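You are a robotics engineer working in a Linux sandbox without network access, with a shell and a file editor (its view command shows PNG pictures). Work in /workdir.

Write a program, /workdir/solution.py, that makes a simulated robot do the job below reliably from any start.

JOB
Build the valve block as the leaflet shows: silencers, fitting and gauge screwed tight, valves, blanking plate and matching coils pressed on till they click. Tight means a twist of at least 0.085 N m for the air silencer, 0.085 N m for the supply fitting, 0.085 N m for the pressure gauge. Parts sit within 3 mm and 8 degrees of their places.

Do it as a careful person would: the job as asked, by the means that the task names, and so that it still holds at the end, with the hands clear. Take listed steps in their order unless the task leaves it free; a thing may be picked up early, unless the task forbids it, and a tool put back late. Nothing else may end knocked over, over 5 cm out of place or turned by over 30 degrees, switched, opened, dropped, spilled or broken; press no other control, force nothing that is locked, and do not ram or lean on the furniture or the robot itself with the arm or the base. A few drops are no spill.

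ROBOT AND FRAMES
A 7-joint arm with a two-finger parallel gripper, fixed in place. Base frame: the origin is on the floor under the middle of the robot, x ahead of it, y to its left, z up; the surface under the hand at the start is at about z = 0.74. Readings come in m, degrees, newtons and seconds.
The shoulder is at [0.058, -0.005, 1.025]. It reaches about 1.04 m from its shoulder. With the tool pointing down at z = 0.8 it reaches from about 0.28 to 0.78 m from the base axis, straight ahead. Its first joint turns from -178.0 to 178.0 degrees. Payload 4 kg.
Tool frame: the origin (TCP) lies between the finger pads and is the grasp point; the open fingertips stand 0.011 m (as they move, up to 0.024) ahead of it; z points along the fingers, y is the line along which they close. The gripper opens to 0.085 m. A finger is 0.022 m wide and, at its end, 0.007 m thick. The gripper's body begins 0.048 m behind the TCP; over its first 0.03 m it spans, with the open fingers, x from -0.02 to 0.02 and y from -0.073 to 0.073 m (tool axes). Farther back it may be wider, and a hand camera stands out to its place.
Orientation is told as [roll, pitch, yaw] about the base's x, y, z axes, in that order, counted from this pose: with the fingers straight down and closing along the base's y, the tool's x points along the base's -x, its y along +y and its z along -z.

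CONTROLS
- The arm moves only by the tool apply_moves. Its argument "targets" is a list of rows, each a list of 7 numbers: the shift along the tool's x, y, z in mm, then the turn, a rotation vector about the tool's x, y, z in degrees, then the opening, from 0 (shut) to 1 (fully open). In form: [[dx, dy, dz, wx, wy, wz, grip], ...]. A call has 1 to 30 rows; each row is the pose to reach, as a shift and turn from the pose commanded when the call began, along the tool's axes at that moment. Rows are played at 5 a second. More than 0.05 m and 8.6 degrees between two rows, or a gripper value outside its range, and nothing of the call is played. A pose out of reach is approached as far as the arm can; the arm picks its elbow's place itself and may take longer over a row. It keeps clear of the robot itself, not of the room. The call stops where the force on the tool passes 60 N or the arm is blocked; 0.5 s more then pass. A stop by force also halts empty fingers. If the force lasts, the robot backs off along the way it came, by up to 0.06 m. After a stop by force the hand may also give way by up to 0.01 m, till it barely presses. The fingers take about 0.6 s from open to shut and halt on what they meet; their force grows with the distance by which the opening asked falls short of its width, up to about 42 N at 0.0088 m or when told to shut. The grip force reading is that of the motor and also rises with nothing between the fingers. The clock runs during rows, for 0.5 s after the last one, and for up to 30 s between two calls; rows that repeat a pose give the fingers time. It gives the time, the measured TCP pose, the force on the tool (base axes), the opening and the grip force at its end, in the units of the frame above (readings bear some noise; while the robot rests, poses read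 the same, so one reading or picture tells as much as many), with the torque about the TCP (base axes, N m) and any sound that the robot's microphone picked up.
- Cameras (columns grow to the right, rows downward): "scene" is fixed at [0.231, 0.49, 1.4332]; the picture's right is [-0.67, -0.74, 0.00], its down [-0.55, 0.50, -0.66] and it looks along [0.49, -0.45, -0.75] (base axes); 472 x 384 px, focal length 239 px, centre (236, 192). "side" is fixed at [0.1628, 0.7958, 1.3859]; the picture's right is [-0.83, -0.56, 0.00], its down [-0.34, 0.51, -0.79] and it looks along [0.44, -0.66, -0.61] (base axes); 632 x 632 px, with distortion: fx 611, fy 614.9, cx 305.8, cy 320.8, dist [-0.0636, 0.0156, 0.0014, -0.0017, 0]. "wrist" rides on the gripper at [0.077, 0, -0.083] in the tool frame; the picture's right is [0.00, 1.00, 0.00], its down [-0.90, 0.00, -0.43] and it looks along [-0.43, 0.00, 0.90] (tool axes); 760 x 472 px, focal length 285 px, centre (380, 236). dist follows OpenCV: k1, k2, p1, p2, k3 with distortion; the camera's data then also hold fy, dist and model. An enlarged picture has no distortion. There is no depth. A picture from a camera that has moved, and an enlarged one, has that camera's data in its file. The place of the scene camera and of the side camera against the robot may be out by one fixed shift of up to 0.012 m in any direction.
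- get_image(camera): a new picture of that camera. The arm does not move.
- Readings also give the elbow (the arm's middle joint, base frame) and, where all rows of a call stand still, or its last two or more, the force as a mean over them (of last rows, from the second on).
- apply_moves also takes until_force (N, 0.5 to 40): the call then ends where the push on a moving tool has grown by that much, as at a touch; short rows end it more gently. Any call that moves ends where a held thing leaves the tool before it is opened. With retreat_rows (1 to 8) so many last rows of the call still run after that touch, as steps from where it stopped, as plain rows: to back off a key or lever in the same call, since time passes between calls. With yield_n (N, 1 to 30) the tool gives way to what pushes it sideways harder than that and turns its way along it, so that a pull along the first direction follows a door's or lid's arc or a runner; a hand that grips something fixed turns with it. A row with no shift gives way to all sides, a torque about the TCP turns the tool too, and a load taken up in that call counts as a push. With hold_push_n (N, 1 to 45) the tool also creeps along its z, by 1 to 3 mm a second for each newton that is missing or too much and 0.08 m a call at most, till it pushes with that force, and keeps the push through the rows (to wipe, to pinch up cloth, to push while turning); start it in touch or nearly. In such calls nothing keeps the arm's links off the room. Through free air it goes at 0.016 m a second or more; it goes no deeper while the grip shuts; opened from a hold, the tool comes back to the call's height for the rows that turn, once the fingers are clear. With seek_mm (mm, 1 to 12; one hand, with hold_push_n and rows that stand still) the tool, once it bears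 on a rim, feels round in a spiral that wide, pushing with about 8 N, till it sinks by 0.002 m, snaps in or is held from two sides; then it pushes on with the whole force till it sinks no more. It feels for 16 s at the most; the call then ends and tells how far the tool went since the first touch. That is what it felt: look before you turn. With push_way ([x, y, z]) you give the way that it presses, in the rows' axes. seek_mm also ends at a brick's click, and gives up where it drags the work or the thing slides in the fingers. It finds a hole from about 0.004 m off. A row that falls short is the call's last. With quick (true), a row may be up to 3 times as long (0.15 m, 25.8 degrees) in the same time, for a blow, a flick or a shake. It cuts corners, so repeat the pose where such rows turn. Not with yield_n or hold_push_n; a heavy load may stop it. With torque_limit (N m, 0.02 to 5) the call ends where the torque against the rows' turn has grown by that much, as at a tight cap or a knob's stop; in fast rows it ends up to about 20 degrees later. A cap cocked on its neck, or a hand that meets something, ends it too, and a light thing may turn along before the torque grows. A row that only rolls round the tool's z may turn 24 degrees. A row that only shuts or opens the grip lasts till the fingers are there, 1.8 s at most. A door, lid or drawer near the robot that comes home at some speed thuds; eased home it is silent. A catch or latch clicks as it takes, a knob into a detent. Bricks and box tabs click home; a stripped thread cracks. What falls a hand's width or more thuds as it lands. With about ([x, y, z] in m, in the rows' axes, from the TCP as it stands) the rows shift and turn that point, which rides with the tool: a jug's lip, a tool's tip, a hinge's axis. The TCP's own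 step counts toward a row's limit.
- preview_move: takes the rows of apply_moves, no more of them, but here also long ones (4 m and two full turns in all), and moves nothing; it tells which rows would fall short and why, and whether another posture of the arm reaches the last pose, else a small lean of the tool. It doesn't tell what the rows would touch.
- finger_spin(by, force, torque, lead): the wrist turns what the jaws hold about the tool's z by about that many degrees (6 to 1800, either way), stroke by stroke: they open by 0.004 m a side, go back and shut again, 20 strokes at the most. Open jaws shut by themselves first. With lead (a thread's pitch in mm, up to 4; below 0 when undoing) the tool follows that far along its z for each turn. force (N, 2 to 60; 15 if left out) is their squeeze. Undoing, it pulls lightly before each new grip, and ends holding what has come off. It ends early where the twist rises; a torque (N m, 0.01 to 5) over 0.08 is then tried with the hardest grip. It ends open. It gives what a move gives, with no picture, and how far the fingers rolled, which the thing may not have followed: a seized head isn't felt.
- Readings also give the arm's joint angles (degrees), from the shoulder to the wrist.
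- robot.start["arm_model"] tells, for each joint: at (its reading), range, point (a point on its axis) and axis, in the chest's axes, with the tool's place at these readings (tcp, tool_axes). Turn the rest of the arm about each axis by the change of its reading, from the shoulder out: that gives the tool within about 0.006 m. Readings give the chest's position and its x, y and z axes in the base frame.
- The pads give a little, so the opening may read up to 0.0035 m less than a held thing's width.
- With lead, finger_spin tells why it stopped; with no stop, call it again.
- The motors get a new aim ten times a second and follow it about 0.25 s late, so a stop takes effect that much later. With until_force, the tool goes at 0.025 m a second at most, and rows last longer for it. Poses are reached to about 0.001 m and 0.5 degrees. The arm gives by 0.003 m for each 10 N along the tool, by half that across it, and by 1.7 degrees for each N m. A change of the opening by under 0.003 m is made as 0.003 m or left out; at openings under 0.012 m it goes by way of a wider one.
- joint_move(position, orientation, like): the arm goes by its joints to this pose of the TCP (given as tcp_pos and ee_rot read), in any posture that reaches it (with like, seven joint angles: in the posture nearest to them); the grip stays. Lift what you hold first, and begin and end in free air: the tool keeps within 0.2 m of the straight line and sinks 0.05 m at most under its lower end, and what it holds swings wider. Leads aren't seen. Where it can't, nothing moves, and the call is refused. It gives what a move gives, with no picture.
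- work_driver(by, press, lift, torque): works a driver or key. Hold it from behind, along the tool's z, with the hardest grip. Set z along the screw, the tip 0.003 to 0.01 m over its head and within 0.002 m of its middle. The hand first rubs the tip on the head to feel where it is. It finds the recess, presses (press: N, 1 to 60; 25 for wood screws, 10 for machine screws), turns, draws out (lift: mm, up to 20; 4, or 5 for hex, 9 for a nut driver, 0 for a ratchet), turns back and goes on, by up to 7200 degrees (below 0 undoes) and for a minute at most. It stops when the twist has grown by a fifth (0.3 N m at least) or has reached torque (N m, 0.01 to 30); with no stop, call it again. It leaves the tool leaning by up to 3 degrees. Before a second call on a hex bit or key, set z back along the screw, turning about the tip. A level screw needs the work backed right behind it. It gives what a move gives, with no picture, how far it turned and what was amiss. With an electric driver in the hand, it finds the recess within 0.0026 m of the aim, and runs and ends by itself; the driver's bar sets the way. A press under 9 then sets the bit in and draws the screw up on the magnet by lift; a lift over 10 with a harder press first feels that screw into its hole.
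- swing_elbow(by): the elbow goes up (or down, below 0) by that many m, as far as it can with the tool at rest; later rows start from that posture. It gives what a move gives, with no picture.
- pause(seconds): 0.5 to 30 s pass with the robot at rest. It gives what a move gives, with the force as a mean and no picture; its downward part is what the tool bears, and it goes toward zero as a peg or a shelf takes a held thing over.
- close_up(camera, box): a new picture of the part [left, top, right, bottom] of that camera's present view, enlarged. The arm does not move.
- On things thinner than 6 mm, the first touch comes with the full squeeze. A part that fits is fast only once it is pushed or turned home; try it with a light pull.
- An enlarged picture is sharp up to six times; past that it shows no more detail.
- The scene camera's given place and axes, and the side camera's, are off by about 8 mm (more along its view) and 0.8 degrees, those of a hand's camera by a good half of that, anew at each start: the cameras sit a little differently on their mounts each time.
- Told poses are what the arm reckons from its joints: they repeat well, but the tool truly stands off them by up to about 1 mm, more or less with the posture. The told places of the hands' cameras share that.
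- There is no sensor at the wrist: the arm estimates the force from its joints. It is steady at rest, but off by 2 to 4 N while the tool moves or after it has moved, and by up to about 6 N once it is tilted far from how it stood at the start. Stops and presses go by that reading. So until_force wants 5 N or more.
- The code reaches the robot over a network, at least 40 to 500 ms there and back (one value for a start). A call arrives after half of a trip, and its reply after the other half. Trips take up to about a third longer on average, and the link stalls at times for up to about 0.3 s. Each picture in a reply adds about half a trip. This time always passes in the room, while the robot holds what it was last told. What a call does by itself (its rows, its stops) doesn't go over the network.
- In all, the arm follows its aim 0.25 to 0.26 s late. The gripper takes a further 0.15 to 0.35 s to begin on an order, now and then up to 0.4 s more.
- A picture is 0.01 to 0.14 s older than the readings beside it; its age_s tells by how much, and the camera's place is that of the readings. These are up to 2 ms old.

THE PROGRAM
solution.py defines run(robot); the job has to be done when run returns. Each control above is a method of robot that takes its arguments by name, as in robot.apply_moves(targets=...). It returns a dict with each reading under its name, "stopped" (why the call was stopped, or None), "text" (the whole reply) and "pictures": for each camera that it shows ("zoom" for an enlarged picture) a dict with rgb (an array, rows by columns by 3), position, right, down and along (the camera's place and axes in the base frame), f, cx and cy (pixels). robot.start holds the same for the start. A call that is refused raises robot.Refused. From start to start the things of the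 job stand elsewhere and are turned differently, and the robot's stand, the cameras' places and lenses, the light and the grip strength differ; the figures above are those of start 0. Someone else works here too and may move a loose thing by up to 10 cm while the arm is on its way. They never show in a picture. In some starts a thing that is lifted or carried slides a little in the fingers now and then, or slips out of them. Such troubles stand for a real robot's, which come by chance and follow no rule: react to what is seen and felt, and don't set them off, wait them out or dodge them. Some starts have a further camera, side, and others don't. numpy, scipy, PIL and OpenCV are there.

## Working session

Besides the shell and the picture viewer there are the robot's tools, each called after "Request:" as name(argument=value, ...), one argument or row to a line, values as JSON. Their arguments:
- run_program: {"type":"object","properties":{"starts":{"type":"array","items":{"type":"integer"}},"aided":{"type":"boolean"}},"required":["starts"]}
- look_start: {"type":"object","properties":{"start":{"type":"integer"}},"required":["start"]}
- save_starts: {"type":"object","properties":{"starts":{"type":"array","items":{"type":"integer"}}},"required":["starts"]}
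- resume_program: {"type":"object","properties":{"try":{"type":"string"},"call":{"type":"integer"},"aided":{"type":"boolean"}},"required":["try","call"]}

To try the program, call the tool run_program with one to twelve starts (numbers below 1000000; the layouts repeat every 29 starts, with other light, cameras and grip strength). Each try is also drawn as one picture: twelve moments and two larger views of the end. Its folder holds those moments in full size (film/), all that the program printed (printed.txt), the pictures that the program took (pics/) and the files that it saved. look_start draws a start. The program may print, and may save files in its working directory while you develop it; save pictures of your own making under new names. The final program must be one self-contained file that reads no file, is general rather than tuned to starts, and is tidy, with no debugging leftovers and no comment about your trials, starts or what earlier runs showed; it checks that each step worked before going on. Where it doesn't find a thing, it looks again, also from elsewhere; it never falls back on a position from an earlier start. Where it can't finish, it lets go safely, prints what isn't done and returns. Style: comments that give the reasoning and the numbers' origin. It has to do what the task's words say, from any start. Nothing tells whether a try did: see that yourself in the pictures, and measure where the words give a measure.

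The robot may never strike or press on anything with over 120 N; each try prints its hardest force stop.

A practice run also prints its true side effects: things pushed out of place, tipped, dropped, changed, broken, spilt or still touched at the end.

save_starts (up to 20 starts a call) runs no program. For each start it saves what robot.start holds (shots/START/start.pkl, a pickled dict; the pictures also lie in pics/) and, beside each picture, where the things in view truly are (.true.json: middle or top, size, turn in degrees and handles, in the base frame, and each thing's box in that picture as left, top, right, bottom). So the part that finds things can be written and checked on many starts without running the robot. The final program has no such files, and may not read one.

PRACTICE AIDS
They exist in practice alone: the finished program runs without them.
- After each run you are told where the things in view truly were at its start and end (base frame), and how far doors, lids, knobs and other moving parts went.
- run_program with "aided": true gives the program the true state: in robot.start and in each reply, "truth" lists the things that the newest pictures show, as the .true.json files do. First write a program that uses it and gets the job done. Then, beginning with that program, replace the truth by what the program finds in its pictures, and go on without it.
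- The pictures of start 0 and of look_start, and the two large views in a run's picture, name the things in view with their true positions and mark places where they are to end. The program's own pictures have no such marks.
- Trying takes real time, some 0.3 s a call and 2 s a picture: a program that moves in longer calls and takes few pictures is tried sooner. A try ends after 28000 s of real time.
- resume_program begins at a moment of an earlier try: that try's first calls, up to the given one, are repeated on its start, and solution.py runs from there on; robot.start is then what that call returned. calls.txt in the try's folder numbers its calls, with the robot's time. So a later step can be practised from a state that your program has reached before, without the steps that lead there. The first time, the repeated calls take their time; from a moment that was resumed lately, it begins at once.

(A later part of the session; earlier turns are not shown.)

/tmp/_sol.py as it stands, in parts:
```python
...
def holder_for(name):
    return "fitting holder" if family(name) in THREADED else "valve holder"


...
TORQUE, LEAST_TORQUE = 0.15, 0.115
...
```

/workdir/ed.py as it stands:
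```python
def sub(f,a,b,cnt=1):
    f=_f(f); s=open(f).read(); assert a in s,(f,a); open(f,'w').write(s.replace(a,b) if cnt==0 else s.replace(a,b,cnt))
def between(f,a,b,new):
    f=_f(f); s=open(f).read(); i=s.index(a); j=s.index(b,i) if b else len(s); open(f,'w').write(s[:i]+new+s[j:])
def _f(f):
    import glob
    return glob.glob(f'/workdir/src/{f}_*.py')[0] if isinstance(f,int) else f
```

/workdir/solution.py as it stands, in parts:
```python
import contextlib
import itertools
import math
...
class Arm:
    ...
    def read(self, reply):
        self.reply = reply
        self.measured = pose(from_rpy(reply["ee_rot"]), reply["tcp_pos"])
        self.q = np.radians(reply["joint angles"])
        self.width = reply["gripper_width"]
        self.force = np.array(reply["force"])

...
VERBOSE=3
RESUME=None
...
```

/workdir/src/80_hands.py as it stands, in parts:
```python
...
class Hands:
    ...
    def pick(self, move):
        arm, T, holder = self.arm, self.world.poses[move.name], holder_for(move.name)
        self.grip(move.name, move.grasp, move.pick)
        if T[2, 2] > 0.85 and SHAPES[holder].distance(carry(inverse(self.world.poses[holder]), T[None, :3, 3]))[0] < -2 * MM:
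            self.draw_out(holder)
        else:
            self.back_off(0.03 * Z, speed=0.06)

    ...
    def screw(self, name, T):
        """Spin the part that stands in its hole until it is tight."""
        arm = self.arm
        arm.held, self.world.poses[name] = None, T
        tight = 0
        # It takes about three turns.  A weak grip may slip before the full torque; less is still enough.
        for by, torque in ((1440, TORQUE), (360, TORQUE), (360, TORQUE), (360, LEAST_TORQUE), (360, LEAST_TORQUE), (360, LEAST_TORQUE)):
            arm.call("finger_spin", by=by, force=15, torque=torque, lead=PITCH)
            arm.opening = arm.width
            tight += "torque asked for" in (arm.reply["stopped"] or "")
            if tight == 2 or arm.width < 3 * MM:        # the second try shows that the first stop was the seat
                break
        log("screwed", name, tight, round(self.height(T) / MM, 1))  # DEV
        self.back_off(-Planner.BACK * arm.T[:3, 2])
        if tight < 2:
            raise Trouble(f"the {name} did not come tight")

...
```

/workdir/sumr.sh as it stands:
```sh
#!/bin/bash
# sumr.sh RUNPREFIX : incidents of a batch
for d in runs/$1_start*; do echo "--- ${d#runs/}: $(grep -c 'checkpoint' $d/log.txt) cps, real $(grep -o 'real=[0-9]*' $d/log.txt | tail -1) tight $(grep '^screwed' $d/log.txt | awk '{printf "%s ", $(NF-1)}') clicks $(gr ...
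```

View /workdir/v/a.png

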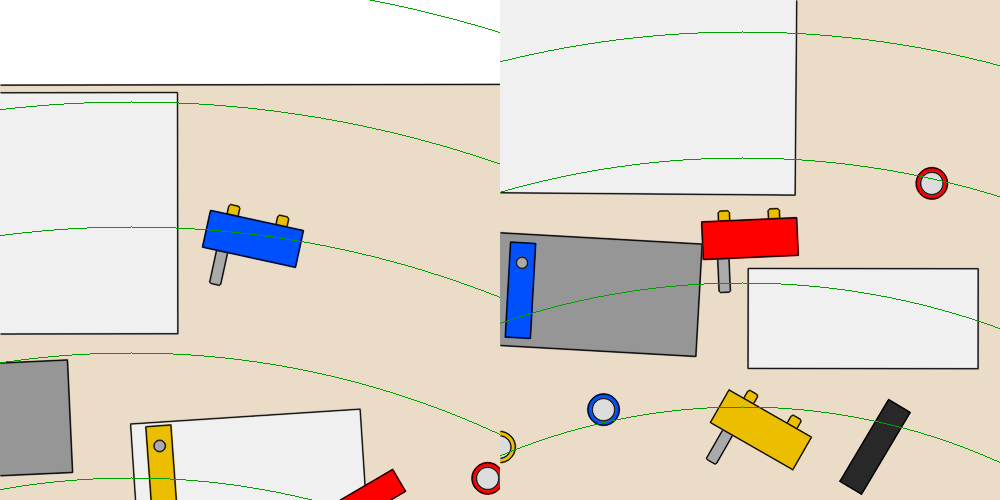

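```bash
cd /workdir && cat build.py && ls src && cat src/30_camera.py src/40_fit.py
```

```text
import sys,glob,re,pickle,base64,zlib
def source(final=False,extra=()):
    parts=[open(f).read() for f in sorted(glob.glob('/workdir/src/*.py'))]
    s=''.join(parts)
    if final: return ''.join(l for l in s.splitlines(True) if not l.rstrip().endswith('# DEV'))
    return s+'\n'+open('/workdir/dev.py').read()+''.join('\n'+open(f).read() for f in extra)
def states(run):
    import os
    out=[]
    if not os.path.exists(f'runs/{run}/states.pkl'): return out
    f=open(f'runs/{run}/states.pkl','rb')
    while True:
        try: out.append(pickle.load(f))
        except EOFError: return out
if __name__=='__main__':
    a=sys.argv[1:]; s=source('--final' in a,[f for f in a if f.endswith('.py')])
    if '--resume' in a:
        run,n=a[a.index('--resume')+1:][:2]; n=int(n)
        st=[x for x in states(run) if x['n']==n][-1]
        s+='\nimport base64,zlib\nRESUME=_pickle.loads(zlib.decompress(base64.b64decode(%r)))\n'%base64.b64encode(zlib.compress(pickle.dumps(st))).decode()
    compile(s,'solution.py','exec'); open('/workdir/solution.py','w').write(s); print(len(s.splitlines()),'lines')
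10_geometry.py
20_arm.py
30_camera.py
40_fit.py
50_find.py
60_scene.py
70_plan.py
80_hands.py
90_job.py


# ---------------------------------------------------------------- the wrist camera

# Where the robot takes the wrist camera to sit (right, down, along and place, in the tool frame).
_TILT = 25.5 * DEG
MOUNT = pose(np.array([[0, 1, 0], [-math.cos(_TILT), 0, -math.sin(_TILT)], [-math.sin(_TILT), 0, math.cos(_TILT)]]).T,
             (0.077, 0, -0.0815))


class Camera:
    """Takes wrist pictures.  `fix` is how the camera really sits against its told place."""

    def __init__(self, arm):
        self.arm, self.world = arm, arm.world
        self.fix = np.eye(4)
        self.bench_colour = None
        first = arm.robot.start["pictures"]["wrist"]
        self.f, self.centre = first["f"], np.array([first["cx"], first["cy"]])
        self.size = np.array(first["rgb"].shape[1::-1])

    def take(self, box=None):
        if box is None:
            picture = self.arm.ask("get_image", camera="wrist")["pictures"]["wrist"]
        else:
            picture = self.arm.ask("close_up", camera="wrist", box=[int(round(v)) for v in box])["pictures"]["zoom"]
        log_picture(self, picture)  # DEV
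        return View(self, picture, self.arm.width)

    def take_of(self, points, border=8 * MM):
        """An enlarged picture that shows these points and a border round them."""
        local = carry(inverse(self.arm.T @ MOUNT @ self.fix), points)
        pixels = local[:, :2] / local[:, 2:] * self.f + self.centre
        low, high = pixels.min(0), pixels.max(0)
        zoom = np.clip((self.size / (high - low + 2 * border * self.f / local[:, 2].min())).min(), 1, 6)
        half = self.size / zoom / 2
        middle = np.clip((low + high) / 2, half, self.size - half)
        return self.take([*(middle - half), *(middle + half)])

    def cover(self, points, detail=0.6 * MM, overlap=0.04):
        """Enlarged pictures, a pixel to `detail`, that together show those of the points that are in sight."""
        local = carry(inverse(self.arm.T @ MOUNT @ self.fix), points)
        pixels = local[:, :2] / np.maximum(local[:, 2:], MM) * self.f + self.centre
        keep = ((pixels > 0) & (pixels < self.size)).all(1) & ~self.world.hidden(carry(self.arm.T, MOUNT[:3, 3]), points)
        if not keep.any():
            return []
        pixels, scale = pixels[keep], self.f / np.median(local[keep, 2])
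        window, margin = self.size * min(1, detail * scale), overlap * scale / 2
        low, high = pixels.min(0) - margin, pixels.max(0) + margin
        counts = np.ceil((high - low - 2 * margin) / (window - 2 * margin) - 0.1).clip(1).astype(int)
        lines = [np.linspace(a + w / 2, b - w / 2, n) if n > 1 else [(a + b) / 2] for a, b, w, n in zip(low, high, window, counts)]
        views = []
        for middle in np.clip(list(itertools.product(*lines)), window / 2, self.size - window / 2):
            inside = (np.abs(pixels - middle) < window / 2 - margin).all(1)
            if inside.sum() > 0.02 * keep.sum():
                views.append(self.take([*(middle - window / 2), *(middle + window / 2)]))
                pixels = pixels[~inside]
        return views

    def stance(self, target, eye, heading, ray=8 * DEG):
        """The tool pose that puts the camera at `eye` and shows `target` clear of the fingers.

        They hide the picture from 33 degrees off the tool's z; `ray` is the target's angle.
        `heading` turns the hand about the line of sight (the camera's side of the hand, from above).
        """
        sight = unit(target - eye)
        side = np.array([math.cos(heading), math.sin(heading), 0])
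        side = unit(side - sight * (side @ sight))
        R = np.c_[side, np.cross(sight, side), sight] @ turn(Y, ray)
        return pose(R, eye - R @ MOUNT[:3, 3])

    def look_at(self, target, distance, sight=-Z, ignore=(), unlike=(), headings=None, size=0.02):
        """Bring the camera to see `target` about along `sight`, but not along any of `unlike`."""
        choices = []
        sights = [sight] + [turn(Z, a * DEG) @ turn(Y, t * DEG) @ -Z for t in (15, 30, 45) for a in range(0, 360, 45)]
        for line in sights:
            cost = 3 * angle_between(line, sight) + 6 * sum(max(0, 0.6 - angle_between(line, u)) for u in unlike)
            choices += [(cost + 8 * extra, line, distance + extra) for extra in (0, 0.06, 0.15)]
        spots = target + size * np.array([0 * X, X, -X, Y, -Y])
        best = None
        for cost, line, length in sorted(choices, key=lambda c: c[0]):
            if best and cost > best[0] - 0.5:
                break
            eye = target - unit(line) * length
            cost += 4 * self.world.hidden(eye, spots, ignore).mean()
            for heading in np.arange(0, 360, 30) * DEG if headings is None else headings:
                T = self.stance(target, eye, heading)
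                rough = self.arm.kin.postures(T, self.arm.q)
                if rough and (best is None or cost + rough[0][0] < best[0]) and self.world.hand_room(T, self.arm.width) > 0.02:
                    found = self.arm.posture(T)
                    if found:
                        best = (cost + found[0], T, found[1], line)
        if best is None:
            raise Trouble("no place to look from")
        try:
            self.arm.travel(best[1], best[2])
        except Refusal:     # that posture is now ruled out
            return self.look_at(target, distance, sight, ignore, unlike, headings, size)
        return best[3]


class View:
    """One wrist picture with its camera."""

    def __init__(self, camera, picture, width):
        self.camera, self.width = camera, width
        self.held, self.hold = camera.arm.held, camera.arm.hold
        self.rgb, self.f = picture["rgb"], picture["f"]
        self.centre = np.array([picture["cx"], picture["cy"]]) - 0.5        # pixel middles lie at halves
        axes = np.array([picture["right"], picture["down"], picture["along"]]).T
        self.told = pose(nearest_rotation(axes), picture["position"])
        self.tool = self.told @ inverse(MOUNT)      # steadier than the tool's own reading
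        self.cache = {}

    @property
    def T(self):
        return self.told @ self.camera.fix

    @property
    def eye(self):
        return self.T[:3, 3]

    def project(self, points):
        T = self.T
        local = (points - T[:3, 3]) @ T[:3, :3]
        return local[..., :2] / np.maximum(local[..., 2:], MM) * self.f + self.centre

    def on_plane(self, pixels, z):
        """Where the pixels' rays meet a level plane."""
        rays = np.c_[(np.reshape(pixels, (-1, 2)) - self.centre) / self.f, np.ones(np.size(pixels) // 2)] @ self.T[:3, :3].T
        return self.eye + rays * (z - self.eye[2]) / np.minimum(rays[:, 2:], -1e-3)

    def shows(self, pixels, border=0):
        return ((pixels >= border) & (pixels <= np.array(self.rgb.shape[1::-1]) - 1 - border)).all(-1)

    def sample(self, image, pixels):
        """An image's values at the pixels, from 0 to 1.  Images are kept as whole numbers to save memory."""
        pixels = pixels.astype(np.float32)
        values = cv2.remap(image, pixels[..., 0], pixels[..., 1], cv2.INTER_LINEAR)
        return values / np.float32(np.iinfo(image.dtype).max)

    def mask(self, value):
        return np.full(self.rgb.shape[:2], value, np.uint8)

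    def draw(self, mask, points, value):
        """Fill the convex outline that the points have in the picture (to 1/16 pixel)."""
        corners = np.clip(self.project(points) * 16, -1e6, 1e6).astype(np.int32)
        cv2.fillConvexPoly(mask, cv2.convexHull(corners), value, shift=4)

    def tones(self):
        """The picture, smoothed and with dark tones spread out so that black things keep edges."""
        if "tones" not in self.cache:
            self.cache["tones"] = cv2.GaussianBlur((np.sqrt(self.rgb / 255) * 65535).astype(np.uint16), (0, 0), 0.9)
        return self.cache["tones"]

    def sharp(self):
        """How much of each pixel's surroundings lies on a sharp edge; grain and shadows stay under 0.02 a pixel."""
        if "sharp" not in self.cache:
            tones = self.tones() / np.float32(65535)
            slope = np.hypot(cv2.Sobel(tones, -1, 1, 0), cv2.Sobel(tones, -1, 0, 1)).max(2) / 8
            self.cache["sharp"] = cv2.blur((np.clip(slope / 0.015 - 1, 0, 1) * 255).astype(np.uint8), (3, 3))
        return self.cache["sharp"]

    def paints(self):
        """For each paint, how much each pixel looks like it.

        Colours are taken against the bench's, which takes out the camera's cast.  Each limit lies
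        midway between what the paint and the nearest other surface show.
        """
        if "paints" not in self.cache:
            rgb = cv2.GaussianBlur(self.rgb.astype(np.float32), (0, 0), 0.7) / self.camera.bench_colour.astype(np.float32)
            r, g, b = np.moveaxis(rgb, 2, 0)
            top = np.maximum(np.maximum(r, g), b) + 8

            def above(value, limit, width):
                return np.clip((value - limit) / width + 0.5, 0, 1)

            beige = 1 - above(np.maximum(np.abs(r - g), np.abs(b - g)) / top, 0.08, 0.05)
            lit = g[(beige > 0.5) & (g > 40)]
            level = float(np.median(lit)) if lit.size > 2000 else 110.0
            paints = {"blue": above((b - r) / top, 0.47, 0.2), "red": above((r - g - np.abs(g - b)) / top, 0.2, 0.12),
                      "gold": above((g - b) / top, 0.22, 0.14)}
            plain = paints["plain"] = 1 - np.max(list(paints.values()), axis=0)
            paints["black"] = plain * (1 - above(top / level, 0.42, 0.16))
            paints["bench"] = beige * (1 - paints["black"])
            paints["chrome"] = plain * (1 - beige) * (1 - paints["black"])
            self.cache["paints"] = {paint: (image * 255).astype(np.uint8) for paint, image in paints.items()}
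        return self.cache["paints"]

    def clear(self):
        """A mask of where the picture is not hidden by the hand."""
        mask = self.mask(255)
        hand = Hand.at(self.width)
        for solid in hand.pads + hand.links:
            for shift in (-3 * MM * X, 3 * MM * X, 3 * MM * Z):
                self.draw(mask, carry(self.tool, solid.corners + shift), 0)
        return mask

    def hidden(self, points, ignore=()):
        """Which points are outside the picture, or behind the hand or a known thing."""
        hidden = ~self.shows(self.project(points), 2) | self.camera.world.hidden(self.eye, points, ignore)
        hand, back = Hand.at(self.width), inverse(self.tool)
        eye, local = carry(back, self.eye), carry(back, points)
        if self.held and self.held not in ignore:
            for solid in self.camera.world.shape(self.held).solids:
                hidden |= solid.hides(carry(inverse(self.hold), eye), carry(inverse(self.hold), local))
        if (local[:, 0] - eye[0] < -0.45 * (local[:, 2] - eye[2])).any():       # no finger lies within 24 degrees of z
            for solid in hand.pads + hand.links:
                hidden |= solid.hides(eye, local)
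        return hidden


# ---------------------------------------------------------------- fitting shapes to pictures

def leeway(across, height, tilt, yaw):
    """How far a pose may be off (mm and degrees), in the form that `fit` takes."""
    return np.array([across * MM, across * MM, height * MM, tilt * DEG, tilt * DEG, yaw * DEG])


FLAT = leeway(20, 0.2, 0.05, 10)        # a block that lies on the bench
LOOSE = leeway(20, 8, 15, 20)           # a part that may lean on something


class Guess:
    """A thing's pose, in the base frame or, for a held part, in the tool frame."""

    def __init__(self, name, T, sigma, in_hand=False):
        self.name, self.shape = name, SHAPES[World.kind(name)]
        self.T, self.sigma, self.in_hand = T, sigma, in_hand
        self.moved = np.zeros(6)
        self.support = 0.0      # the share of its outline that lies on edges in the pictures
        self.score = 0.0
        self.seen = 0.0         # the share of its outline that is in sight

    def placed(self, view):
        return view.tool @ self.T if self.in_hand else self.T

    def step(self, by):
        middle, R = carry(self.T, self.shape.middle), turn(by[3:], 1)
        self.T = pose(R, middle + by[:3] - R @ middle) @ self.T
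        self.moved = self.moved + by


def visible_edges(shape, T, eye):
    """Points on the edges that face the eye, with their outward normals across the line of sight."""
    eye = carry(inverse(T), eye)
    points, tangents, a, b = np.split(shape.edges, 4, axis=1)
    rays = unit(points - eye)
    front_a, front_b = (a * rays).sum(1) < 0, (b * rays).sum(1) < 0
    outline = front_a != front_b
    keep = np.flatnonzero(outline | (front_a & front_b & (shape.is_rim | ((a * b).sum(1) < 0.75))))
    normals = unit(np.cross(rays[keep], tangents[keep]))
    normals *= np.sign((normals * (a + b)[keep]).sum(1, keepdims=True) + 1e-9)
    beside = points[keep] + 0.3 * MM * (normals - rays[keep])
    free = np.ones(len(keep), bool)
    for i, solid in enumerate(shape.solids):
        free &= ~solid.hides(eye, beside) | (shape.owner[keep] == i)
    keep, normals = keep[free], normals[free]
    corner = (a + b)[keep]
    points = points[keep] + shape.rounding[keep] * (np.where(outline[keep, None], normals, unit(corner)) - corner)
    return carry(T, points), normals @ T[:3, :3].T, outline[keep], shape.owner[keep]


def match_edges(guess, view, reach):
    """Look for each visible edge point's edge in the picture, up to `reach` to either side.

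    Gives the points, their normals, the offsets found, weights, and counts of outline points
    (all, in sight, on an edge).
    """
    shape, T = guess.shape, guess.placed(view)
    points, normals, outline, owner = visible_edges(shape, T, view.eye)
    pixel = np.linalg.norm(carry(T, shape.middle) - view.eye) / view.f
    reach = max(reach, 2.5 * pixel)
    marked = outline | (owner >= len(shape.solids))
    free = ~view.hidden(np.vstack([points + s * normals for s in (-min(reach, 2 * MM), min(reach, 2 * MM))]),
                        [guess.name]).reshape(2, -1).any(0)
    total = marked.sum()
    if free.sum() < 8:
        return None
    points, normals, outline, owner, marked = (a[free] for a in (points, normals, outline, owner, marked))
    steps = np.linspace(-reach, reach, 2 * min(12, round(2 * reach / pixel)) + 1)
    lines = view.project(points[:, None] + steps[:, None] * normals[:, None])
    along = unit(lines[:, -1] - lines[:, 0])[:, None, ::-1] * [1, -1]
    profile = sum(view.sample(view.tones(), lines + k * along) for k in (-1.5, 0, 1.5)) / 3
    contrast = np.linalg.norm(profile[:, 2:] - profile[:, :-2], axis=2)
    merit = contrast * np.exp(-0.7 * (steps[1:-1] / reach) ** 2)
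    for i, solid in enumerate(shape.solids):
        rows = outline & (owner == i)
        if solid.paint in ("blue", "red", "gold", "black") and rows.any():
            # On the outline the paint has to end; this keeps highlights and shadows from catching the fit.
            paint = np.pad(view.sample(view.paints()[solid.paint], lines[rows]), ((0, 0), (2, 2)), "edge")
            merit[rows] *= 0.25 + np.maximum(0, paint[:, :-6] - paint[:, 6:])
    best, rows = np.clip(merit.argmax(1), 1, merit.shape[1] - 2), np.arange(len(points))
    before, at, after = (contrast[rows, best + k] for k in (-1, 0, 1))
    offsets = steps[1 + best] + (steps[1] - steps[0]) * np.clip((after - before) / (2 * np.maximum(2 * at - before - after, 1e-6)), -1, 1)
    strength = np.clip((at - 0.008) / 0.02, 0, 1)       # the grain alone gives about 0.008
    on_edge = (strength * (np.abs(offsets) < max(0.6 * MM, pixel)))[marked].sum()
    # Neighbouring points share their errors, so each counts as if it were ten times less sure.
    weights = strength * np.where(marked, 1, 0.4) / (10 * max(0.2 * MM, 0.5 * pixel) ** 2)
    return points, normals, offsets, weights, reach, np.array([total, marked.sum(), on_edge])


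def fit(guesses, views, reaches=(4, 3, 2, 1.2, 0.8), camera=None):
    """Move the guesses until their edges lie on those in the pictures (Gauss-Newton, reaches in mm).

    With `camera`, its seat on the hand is fitted too; the task puts that within about 5 mm and
    half a degree of the told one.
    """
    size = 6 * len(guesses) + 6
    sigma = np.concatenate([g.sigma for g in guesses] + [leeway(5, 5, 0.5, 0.5) if camera else np.full(6, 1e-9)])
    for reach in reaches:
        rows = []
        for k, guess in enumerate(guesses):
            counts = np.full(3, 1e-9)
            for view in views:
                found = match_edges(guess, view, reach * MM)
                if found:
                    points, normals, offsets, weights, used, count = found
                    counts += count
                    frame = view.tool[:3, :3] if guess.in_hand else np.eye(3)
                    lever = points - carry(guess.placed(view), guess.shape.middle)
                    J = np.zeros((len(points), size))
                    J[:, 6 * k:6 * k + 6] = np.c_[normals @ frame, np.cross(lever, normals) @ frame]
                    J[:, -6:] = -np.c_[normals @ view.T[:3, :3], np.cross(points - view.eye, normals) @ view.T[:3, :3]]
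                    rows.append(np.c_[J, offsets, weights, np.full(len(J), used / 3)])
            guess.seen, guess.support = float(counts[1] / max(counts[0], 1)), float(counts[2] / max(counts[1], 1))
        if not rows:
            return
        rows = np.vstack(rows)
        J, (offsets, weights, scale) = rows[:, :size] * sigma, rows[:, size:].T
        seat = np.r_[camera.fix[:3, 3], rotvec(camera.fix[:3, :3])] if camera else np.zeros(6)
        moved = np.concatenate([g.moved for g in guesses] + [seat]) / sigma
        x = np.zeros(size)
        for widen in (2, 1.4, 1, 1):
            w = weights / (1 + ((offsets - J @ x) / (scale * widen)) ** 2) ** 2
            x = np.linalg.solve((J.T * w) @ J + np.eye(size), (J.T * w) @ offsets - moved)
        x *= sigma
        for k, guess in enumerate(guesses):
            guess.step(x[6 * k:6 * k + 6])
        if camera:
            camera.fix = camera.fix @ pose(turn(x[-3:], 1), x[-6:-3])


def ways_round(name, T):
    """T, and the turn about the part's axis that is most easily mistaken for it.

    Only the stem tells a valve's ends apart, and a hexagon may show a flat or a corner.
    """
    angle = {"valve": 180, "silencer": 30, "fitting": 30}.get(family(name))
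    return [T] + ([T @ flat_pose(0, 0, 0, angle * DEG)] if angle else [])


def best_fit(name, starts, sigma, views, in_hand=False, reaches=(4, 3, 2, 1.2, 0.8, 0.6)):
    """The guess with the most support among fits from several starting poses."""
    turns = 1 if in_hand and family(name) == "valve" else 2       # it cannot turn end for end between the pads
    guesses = [Guess(name, T, sigma, in_hand) for start in starts for T in ways_round(name, start)[:turns]]
    for guess in guesses:
        fit([guess], views, reaches)
    return max(guesses, key=lambda g: g.support)
```

```bash
cd /workdir && cat src/50_find.py
```

```text
# ---------------------------------------------------------------- finding things

LIKELY, SURE = 0.55, 0.68       # scores: true matches give 0.6 to 0.95, stray ones stay under 0.5


def grid(middle, half, cell, z):
    """Points of a level square; rows run along y and columns along x."""
    steps = np.arange(-round(half / cell), round(half / cell) + 1) * cell
    xs, ys = np.meshgrid(middle[0] + steps, middle[1] + steps)
    return np.dstack([xs, ys, np.full_like(xs, z)])


def find_block(name, views, middle=(0.5, 0.2), half=0.8, cell=3 * MM, within=None):
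    """Guesses for a flat block, best first, by the edges of its top face and its holes.

    The pictures are laid onto the plane of that face, where its edges, and only they, fall
    together.  Edge directions are doubled so that it does not matter which side is the brighter.
    """
    shape = SHAPES[name]
    top = shape.corners[:, 2].max()
    plane = grid(middle, half, cell, BENCH_Z + top)
    field, count = 0, 0
    for view in views:
        pixels = view.project(plane)
        soften = max(0.3, 0.4 * cell * view.f / (view.eye[2] - BENCH_Z))
        flat = view.sample(cv2.GaussianBlur(view.tones(), (0, 0), soften), pixels)
        clear = cv2.erode(view.sample(view.clear(), pixels), np.ones((5, 5)))
        slope = cv2.Sobel(flat, -1, 1, 0) + 1j * cv2.Sobel(flat, -1, 0, 1)
        doubled = (slope ** 2).sum(2)
        field, count = field + clear * doubled / (np.abs(doubled) + 0.03), count + clear
    field = field / np.maximum(count, 1) * (within(plane) if within else 1)
    field = cv2.GaussianBlur(np.dstack([field.real, field.imag]).astype(np.float32), (0, 0), 0.8)
    on_top = (np.abs(shape.edges[:, 2] - top) < 1e-6)
    points, tangents = shape.edges[on_top, :3], shape.edges[on_top, 3:6]
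    weights = np.where(shape.is_rim[on_top], 0.4, 1)
    reach, found = math.ceil(shape.radius / cell), []
    for yaw in np.arange(0, 2 * math.pi if name == "manifold" else math.pi, 1.5 * cell / shape.radius):
        R = turn(Z, yaw)
        columns, rows = (np.round(points @ R[:2].T / cell).astype(int) + reach).T
        doubled = -(tangents @ R[:2].T @ [1, 1j]) ** 2 * weights / weights.sum()
        template = np.zeros((2 * reach + 1, 2 * reach + 1, 2), np.float32)
        np.add.at(template, (rows, columns), np.c_[doubled.real, doubled.imag])
        _, score, _, (column, row) = cv2.minMaxLoc(cv2.matchTemplate(field, template, cv2.TM_CCORR))
        found.append((score, flat_pose(*plane[row + reach, column + reach, :2], BENCH_Z, yaw)))
    return [(score, Guess(name, T, FLAT)) for score, T in distinct(found, 3)]


def distinct(found, count, distance=0.012, angle=25 * DEG):
    """The best few of (score, pose) that differ from one another."""
    kept = []
    for score, T in sorted(found, key=lambda f: -f[0]):
        if len(kept) < count and all(d > distance or a > angle for d, a in (gap(T, other) for _, other in kept)):
            kept.append((score, T))
    return kept


def find_leaflet(bench, views):
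    """The leaflet stands somewhere about the middle of the bench, facing the front."""
    guesses = [Guess("leaflet", bench @ flat_pose(x, y, 0, 0), leeway(30, 0.2, 0.05, 3))
               for x in np.arange(-0.15, 0.16, 0.025) for y in np.arange(0, 0.11, 0.02)]
    for guess in guesses:
        fit([guess], views, (15, 10, 6, 3))
    return max(guesses, key=lambda g: g.support * g.seen)


def attitudes(kind):
    """The ways a part can rest, as rotations before its turn about the vertical, likeliest first."""
    if kind == "silencer":
        return [turn(X, a * DEG) for a in (94, 0, 180)]
    if kind == "fitting":
        return [turn(X, a * DEG) for a in (90, 0, 180)]
    if kind == "gauge":
        return [turn(X, a * DEG) for a in (90, 66, 0, 180)]
    if kind == "plate":
        return [turn(Y, a * DEG) for a in (0, 90, 180, 45)]
    if kind.endswith("coil"):
        return [turn(X, a * DEG) for a in (0, 90, 180)]
    return [turn(Y, a * DEG) for a in (90, -90, 0, 55, -55, 112, -112)] + [turn(X, a * DEG) for a in (90, -90)]


def plain_tops(view):
    """A mask of where the picture should show the bare top of a block, clear of its edges and holes."""
    mask, poses = view.mask(0), view.camera.world.poses
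    ring = np.array([turn(Z, a * DEG) @ X for a in range(0, 360, 30)])
    for block in BLOCKS:
        shape = SHAPES[block]
        face = shape.corners[shape.corners[:, 2] > 0]
        view.draw(mask, carry(poses[block], face - 3 * MM * np.sign(face) * [1, 1, 0]), 255)
        for hole in shape.holes:
            view.draw(mask, carry(poses[block], hole[:3] + (hole[3] + 2.5 * MM) * ring), 0)
    return mask


def evidence(view, plane, paints, name):
    """For each paint and point of the plane: +1 where the picture shows it, -1 where not, 0 if unknown.

    Nothing is known behind the hand, the leaflet and the other parts, and beyond the bench's edge only
    blue and red can be told.  On the grey and white blocks the chrome fitting shows only by its edges.
    """
    world, pixels = view.camera.world, view.project(plane)
    known, off_blocks, on_bench = view.clear(), view.mask(255), view.mask(0)
    view.draw(on_bench, carry(world.bench, SHAPES["bench"].corners * [0.995, 0.99, 1]), 255)
    for other, T in world.poses.items():
        for solid in world.shape(other).solids if other != name else ():
            grown = solid.corners + 0.05 * world.shape(other).radius * np.sign(solid.corners - solid.corners.mean(0))
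            view.draw(off_blocks if other in BLOCKS else known, carry(T, grown), 0)
    known, off_blocks, on_bench = (view.sample(mask, pixels) for mask in (known, off_blocks, on_bench))
    tops = view.sample(plain_tops(view), pixels) * known if name == "fitting" and off_blocks.min() < 1 else 0 * known
    maps = []
    for paint in paints:
        seen = view.sample(view.paints()[paint], pixels)
        weight = known * (1 if paint in ("blue", "red") else on_bench)
        if paint == "chrome":       # it may also mirror the bench or something dark
            seen = seen + 0.25 * view.sample(view.paints()["bench"], pixels) + 0.6 * view.sample(view.paints()["black"], pixels)
            spread = 2 * MM / (plane[0, 1, 0] - plane[0, 0, 0])
            edges = cv2.GaussianBlur(view.sample(view.sharp(), pixels) * tops, (0, 0), spread)
            seen = np.where(tops > 0, np.minimum(1, 6 * edges), seen)
        if paint == "chrome" or name == "fitting":
            weight = weight * np.maximum(off_blocks, tops)
        maps.append((2 * seen - 1) * weight)
    return np.dstack(maps).astype(np.float32), known


def stencil(shape, T, eye, paints, cell):
    """How the part looks from the eye, laid onto the bench round the foot of its middle.

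    One layer for each paint; the first also has a negative border, where that paint has to end.
    Small pieces weigh more than their area, since stem and pegs tell which way round a part is.
    """
    reach = math.ceil(1.4 * shape.radius / cell) + 2
    labels = np.zeros((2 * reach + 1, 2 * reach + 1), np.uint8)

    def onto_bench(points):
        return (eye + (points - eye) * (BENCH_Z - eye[2]) / (points[..., 2:] - eye[2]))[..., :2]

    origin, local_z = onto_bench(carry(T, shape.middle)), carry(inverse(T), eye)[2]
    table = np.zeros((len(shape.solids) + 1, len(paints)), np.float32)
    # The solids are stacked along the part's z, so the one nearest to the eye in z covers the others.
    for k in np.argsort([-max(0, s.corners[:, 2].min() - local_z, local_z - s.corners[:, 2].max()) for s in shape.solids]):
        solid = shape.solids[k]
        corners = ((onto_bench(carry(T, solid.corners)) - origin) / cell + reach) * 16
        cv2.fillConvexPoly(labels, cv2.convexHull(corners.astype(np.int32)), int(k) + 1, shift=4, lineType=4)
        table[k + 1, paints.index(solid.paint)] = (shape.solids[0].hull.area / solid.hull.area) ** 0.4
    layers, border = table[labels], 2 * round(3 * MM / cell) + 1
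    layers[..., 0] -= (cv2.dilate(labels, np.ones((border, border))) > 0) & (labels == 0)
    return layers / np.abs(layers).sum()


def paints_of(shape):
    return list(dict.fromkeys(solid.paint for solid in shape.solids))


def likely_spots(name, views, middle, half):
    """Places on the bench where the part's main paint shows near sharp edges (shadows have none)."""
    shape, world, cell = SHAPES[World.kind(name)], views[0].camera.world, 2 * MM
    plane = grid(middle, half, cell, BENCH_Z + 15 * MM)
    paints, total, weight = paints_of(shape), 0, 0
    for view in views:
        maps, known = evidence(view, plane, paints, name)
        shown = np.maximum(maps[..., 0], 0)
        if name == "fitting":       # its black collar shows on any ground
            shown = shown + 2 * np.maximum(maps[..., 1], 0)
        edges = view.sample(view.sharp(), view.project(plane)) * cv2.erode(known * (np.abs(maps).max(2) > 0.05), np.ones((3, 3)))
        total, weight = total + shown * np.minimum(1, 8 * cv2.GaussianBlur(edges, (0, 0), 3)), weight + known
    score = cv2.GaussianBlur(total / np.maximum(weight, 1) * world.on_bench(plane), (0, 0), 0.3 * shape.radius / cell)
    spots, least = [], max(0.04, 0.3 * score.max())
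    while score.max() > least and len(spots) < 6:
        at = cv2.minMaxLoc(score)[3]
        spots.append(plane[at[1], at[0]])
        cv2.circle(score, at, int((shape.radius + 8 * MM) / cell), 0, -1)
    return spots


def match_part(name, views, spot):
    """(score, pose) for each way the part may rest near the spot, by its paints in all the pictures."""
    kind = World.kind(name)
    shape = SHAPES[kind]
    paints, cell, slack = paints_of(shape), shape.radius / 20, 14
    lifts, laid = np.arange(0, 37, 4) * MM, []
    for view in views:
        if view.shows(view.project(spot)):
            # The picture is laid onto the bench round the spot; a part that lies higher shows farther out.
            drift = (spot - view.eye)[:2] / (view.eye[2] - spot[2])
            reach = 31 + slack + math.ceil(np.abs(drift).max() * 0.05 / cell)
            maps, known = evidence(view, grid(spot[:2] + drift * (spot[2] - BENCH_Z), reach * cell, cell, BENCH_Z), paints, name)
            laid.append((known[reach - 25:reach + 26, reach - 25:reach + 26].mean(), view, maps, drift))
    chosen = []
    for share, view, maps, drift in sorted(laid, key=lambda entry: -entry[0]):      # the fullest picture from each place
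        if share > 0.25 and all(np.linalg.norm(view.eye - other.eye) > 0.02 for other, _, _ in chosen):
            chosen.append((view, maps, drift))
    found, ground = [], views[0].camera.world.ground(grid(spot, slack * cell, cell, 0))
    for rank, attitude in enumerate(attitudes(kind) if chosen else ()):
        # Over a block the part lies on its top or stands in a hole; low places are likelier than high ones.
        sunk = ground - (SHANK if attitude[2, 2] > 0.99 else 0) - lifts[:, None, None]
        prior = -1.5 * np.abs(sunk) - 30 * np.maximum(0, sunk - 2 * MM)
        is_round = abs(attitude[2, 2]) > 0.99 and shape.radius < 0.04
        for yaw in [0] if is_round else np.arange(0, 180 if kind == "plate" and rank % 2 == 0 else 360, 15) * DEG:
            R = turn(Z, yaw) @ attitude
            resting = BENCH_Z - ((shape.corners - shape.middle) @ R[2]).min()
            T = pose(R, np.r_[spot[:2], resting] - R @ shape.middle)
            scores = prior.copy()
            for view, maps, drift in chosen:
                fits = cv2.matchTemplate(maps, stencil(shape, T, view.eye, paints, cell), cv2.TM_CCORR)
                for k, lift in enumerate(lifts):
                    centre = (len(fits) - 1) / 2 + drift * (resting + lift - spot[2]) / cell
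                    scores[k] += cv2.getRectSubPix(fits, scores.shape[1:], tuple(centre)) / len(chosen)
            k, row, column = np.unravel_index(scores.argmax(), scores.shape)
            found.append((scores.max() - 0.01 * rank, shifted(T, [(column - slack) * cell, (row - slack) * cell, lifts[k]])))
    return found


def paint_score(guess, views):
    """How well the part's paints agree with the pictures, from -1 to 1."""
    paints, cell, scores = paints_of(guess.shape), 0.8 * MM, [(0, 0)]
    for view in views:
        T = guess.placed(view)
        layers = stencil(guess.shape, T, view.eye, paints, cell)
        foot = view.on_plane(view.project(carry(T, guess.shape.middle)), BENCH_Z)[0]
        maps, known = evidence(view, grid(foot, len(layers) // 2 * cell, cell, BENCH_Z), paints, guess.name)
        scores.append(((layers * maps).sum(), (np.abs(layers).sum(2) * known).sum()))
    total, weight = np.sum(scores, axis=0)
    return float(total / max(weight, 0.7))


def rate(guess, views, reaches=(5, 4, 3, 2, 1.2, 0.8)):
    """Fit the guess to the pictures that show it and score it; 1 would be a perfect match."""
    views = [v for v in views if v.shows(v.project(carry(guess.placed(v), guess.shape.middle)))]
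    fit([guess], views, reaches)
    trust = 0.25 if guess.name == "fitting" else 0.5        # chrome shows whatever it mirrors
    guess.score = trust * paint_score(guess, views) + (1 - trust) * guess.support
    if views:       # no part lies inside a block, but for its thread or pegs
        body = carry(guess.T, guess.shape.skin[guess.shape.skin[:, 2] > SHANK - MM])
        poses = views[0].camera.world.poses
        depth = -min(SHAPES[block].distance(carry(inverse(poses[block]), body)).min() for block in BLOCKS)
        guess.score -= 40 * max(0, depth - 3 * MM)
    return guess


def find_part(name, views, middle, half, expected=None):
    """Guesses for a part within `half` of `middle`, best first; `expected` is a pose worth trying."""
    found = [distinct(match_part(name, views, spot), 5) for spot in likely_spots(name, views, middle, half)]
    found = distinct([way for ways in found for way in ways if way[0] > max(0.05, ways[0][0] - 0.15)], 12)
    starts = [T for rough, T in found if rough > found[0][0] - 0.3] + ([] if expected is None else [expected])
    guesses = [rate(Guess(name, T, LOOSE), views) for T in starts]
    if guesses:
        best = max(guesses, key=lambda g: g.score)
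        if 0.3 < best.score < LIKELY + 0.05:        # the fit may have caught on the next edge but one
            guesses += [rate(Guess(name, shifted(best.T, turn(Z, a * DEG) @ X * 4 * MM), LOOSE), views, (3, 2, 2, 1.2, 0.8))
                        for a in range(0, 360, 60)]
            best = max(guesses, key=lambda g: g.score)
        guesses += [rate(Guess(name, T, LOOSE), views) for T in ways_round(name, best.T)[1:]]
    guesses.sort(key=lambda g: -g.score)
    log(name, [(round(g.score, 2), round(g.support, 2), carry(g.T, g.shape.middle).round(3).tolist(), round(math.degrees(math.acos(g.T[2, 2])))) for g in guesses][:VERBOSE])  # DEV
    return guesses
```

```bash
cd /workdir && python3 - <<'E'
from ed import *
sub(10,"import contextlib\n",'''"""Builds the valve block from the loose parts on the bench, in the leaflet's order.

All seeing is done with the wrist camera.  Models of the things are fitted to the edges in enlarged
pictures, and the camera's true seat on the hand is measured on the manifold and the two holders.
Each part has to be held from above to be fitted, so one that lies on its side is first stood in its
holder.  Screwed parts are spun until the torque rises twice; pressed parts are pushed until they
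click.  Every stage is checked by sight or feel, and after any trouble the part is looked for again.
"""
import contextlib
''')
E
python3 build.py --final && python3 -m pyflakes solution.py 2>&1 | head; python3 - <<'E'
import ast,re,collections
s=open('/workdir/solution.py').read(); t=ast.parse(s)
names=collections.Counter(re.findall(r'[A-Za-z_][A-Za-z_0-9]*',s))
for n in ast.walk(t):
    if isinstance(n,(ast.FunctionDef,ast.ClassDef)) and names[n.name]<2: print('unused',n.name)
    if isinstance(n,ast.Assign):
        for x in ast.walk(n):
            if isinstance(x,ast.Name) and isinstance(x.ctx,ast.Store) and names[x.id]<2: print('unused var',x.id,n.lineno)
            if isinstance(x,ast.Attribute) and isinstance(x.ctx,ast.Store) and names[x.attr]<2: print('unused attr',x.attr,n.lineno)
# locals assigned but never read
for f in ast.walk(t):
    if isinstance(f,ast.FunctionDef):
        st={x.id for x in ast.walk(f) if isinstance(x,ast.Name) and isinstance(x.ctx,ast.Store)}|{a.arg for a in f.args.args}
        ld={x.id for x in ast.walk(f) if isinstance(x,ast.Name) and isinstance(x.ctx,ast.Load)}
        if st-ld-{'_','self'}: print(f.name,st-ld-{'_','self'})
print(max(map(len,s.splitlines())), [i+1 for i,l in enumerate(s.splitlines()) if len(l)>135])
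print(re.findall(r'\blog\w*|DEV|TRUTH|RESUME|checkpoint|VERBOSE',s))
E
python3 build.py
```

```text
2129 lines
python3.13: No module named pyflakes
pick {'arm'}
138 [909, 1946]
[]
2198 lines
```

```bash
cd /workdir && python3 - <<'E'
from ed import *
sub(80,"        arm, T, holder = self.arm, self.world.poses[move.name], holder_for(move.name)\n","        T, holder = self.world.poses[move.name], holder_for(move.name)\n")
sub(80,"""        for by, torque in ((1440, TORQUE), (360, TORQUE), (360, TORQUE), (360, LEAST_TORQUE), (360, LEAST_TORQUE), (360, LEAST_TORQUE)):
""","""        for by, torque in [(1440, TORQUE)] + 2 * [(360, TORQUE)] + 3 * [(360, LEAST_TORQUE)]:
""")
sub(40,"""    offsets = steps[1 + best] + (steps[1] - steps[0]) * np.clip((after - before) / (2 * np.maximum(2 * at - before - after, 1e-6)), -1, 1)
""","""    peak = np.clip((after - before) / (2 * np.maximum(2 * at - before - after, 1e-6)), -1, 1)      # of the parabola through these
    offsets = steps[1 + best] + (steps[1] - steps[0]) * peak
""")
E
python3 build.py
```

```text
2199 lines
```

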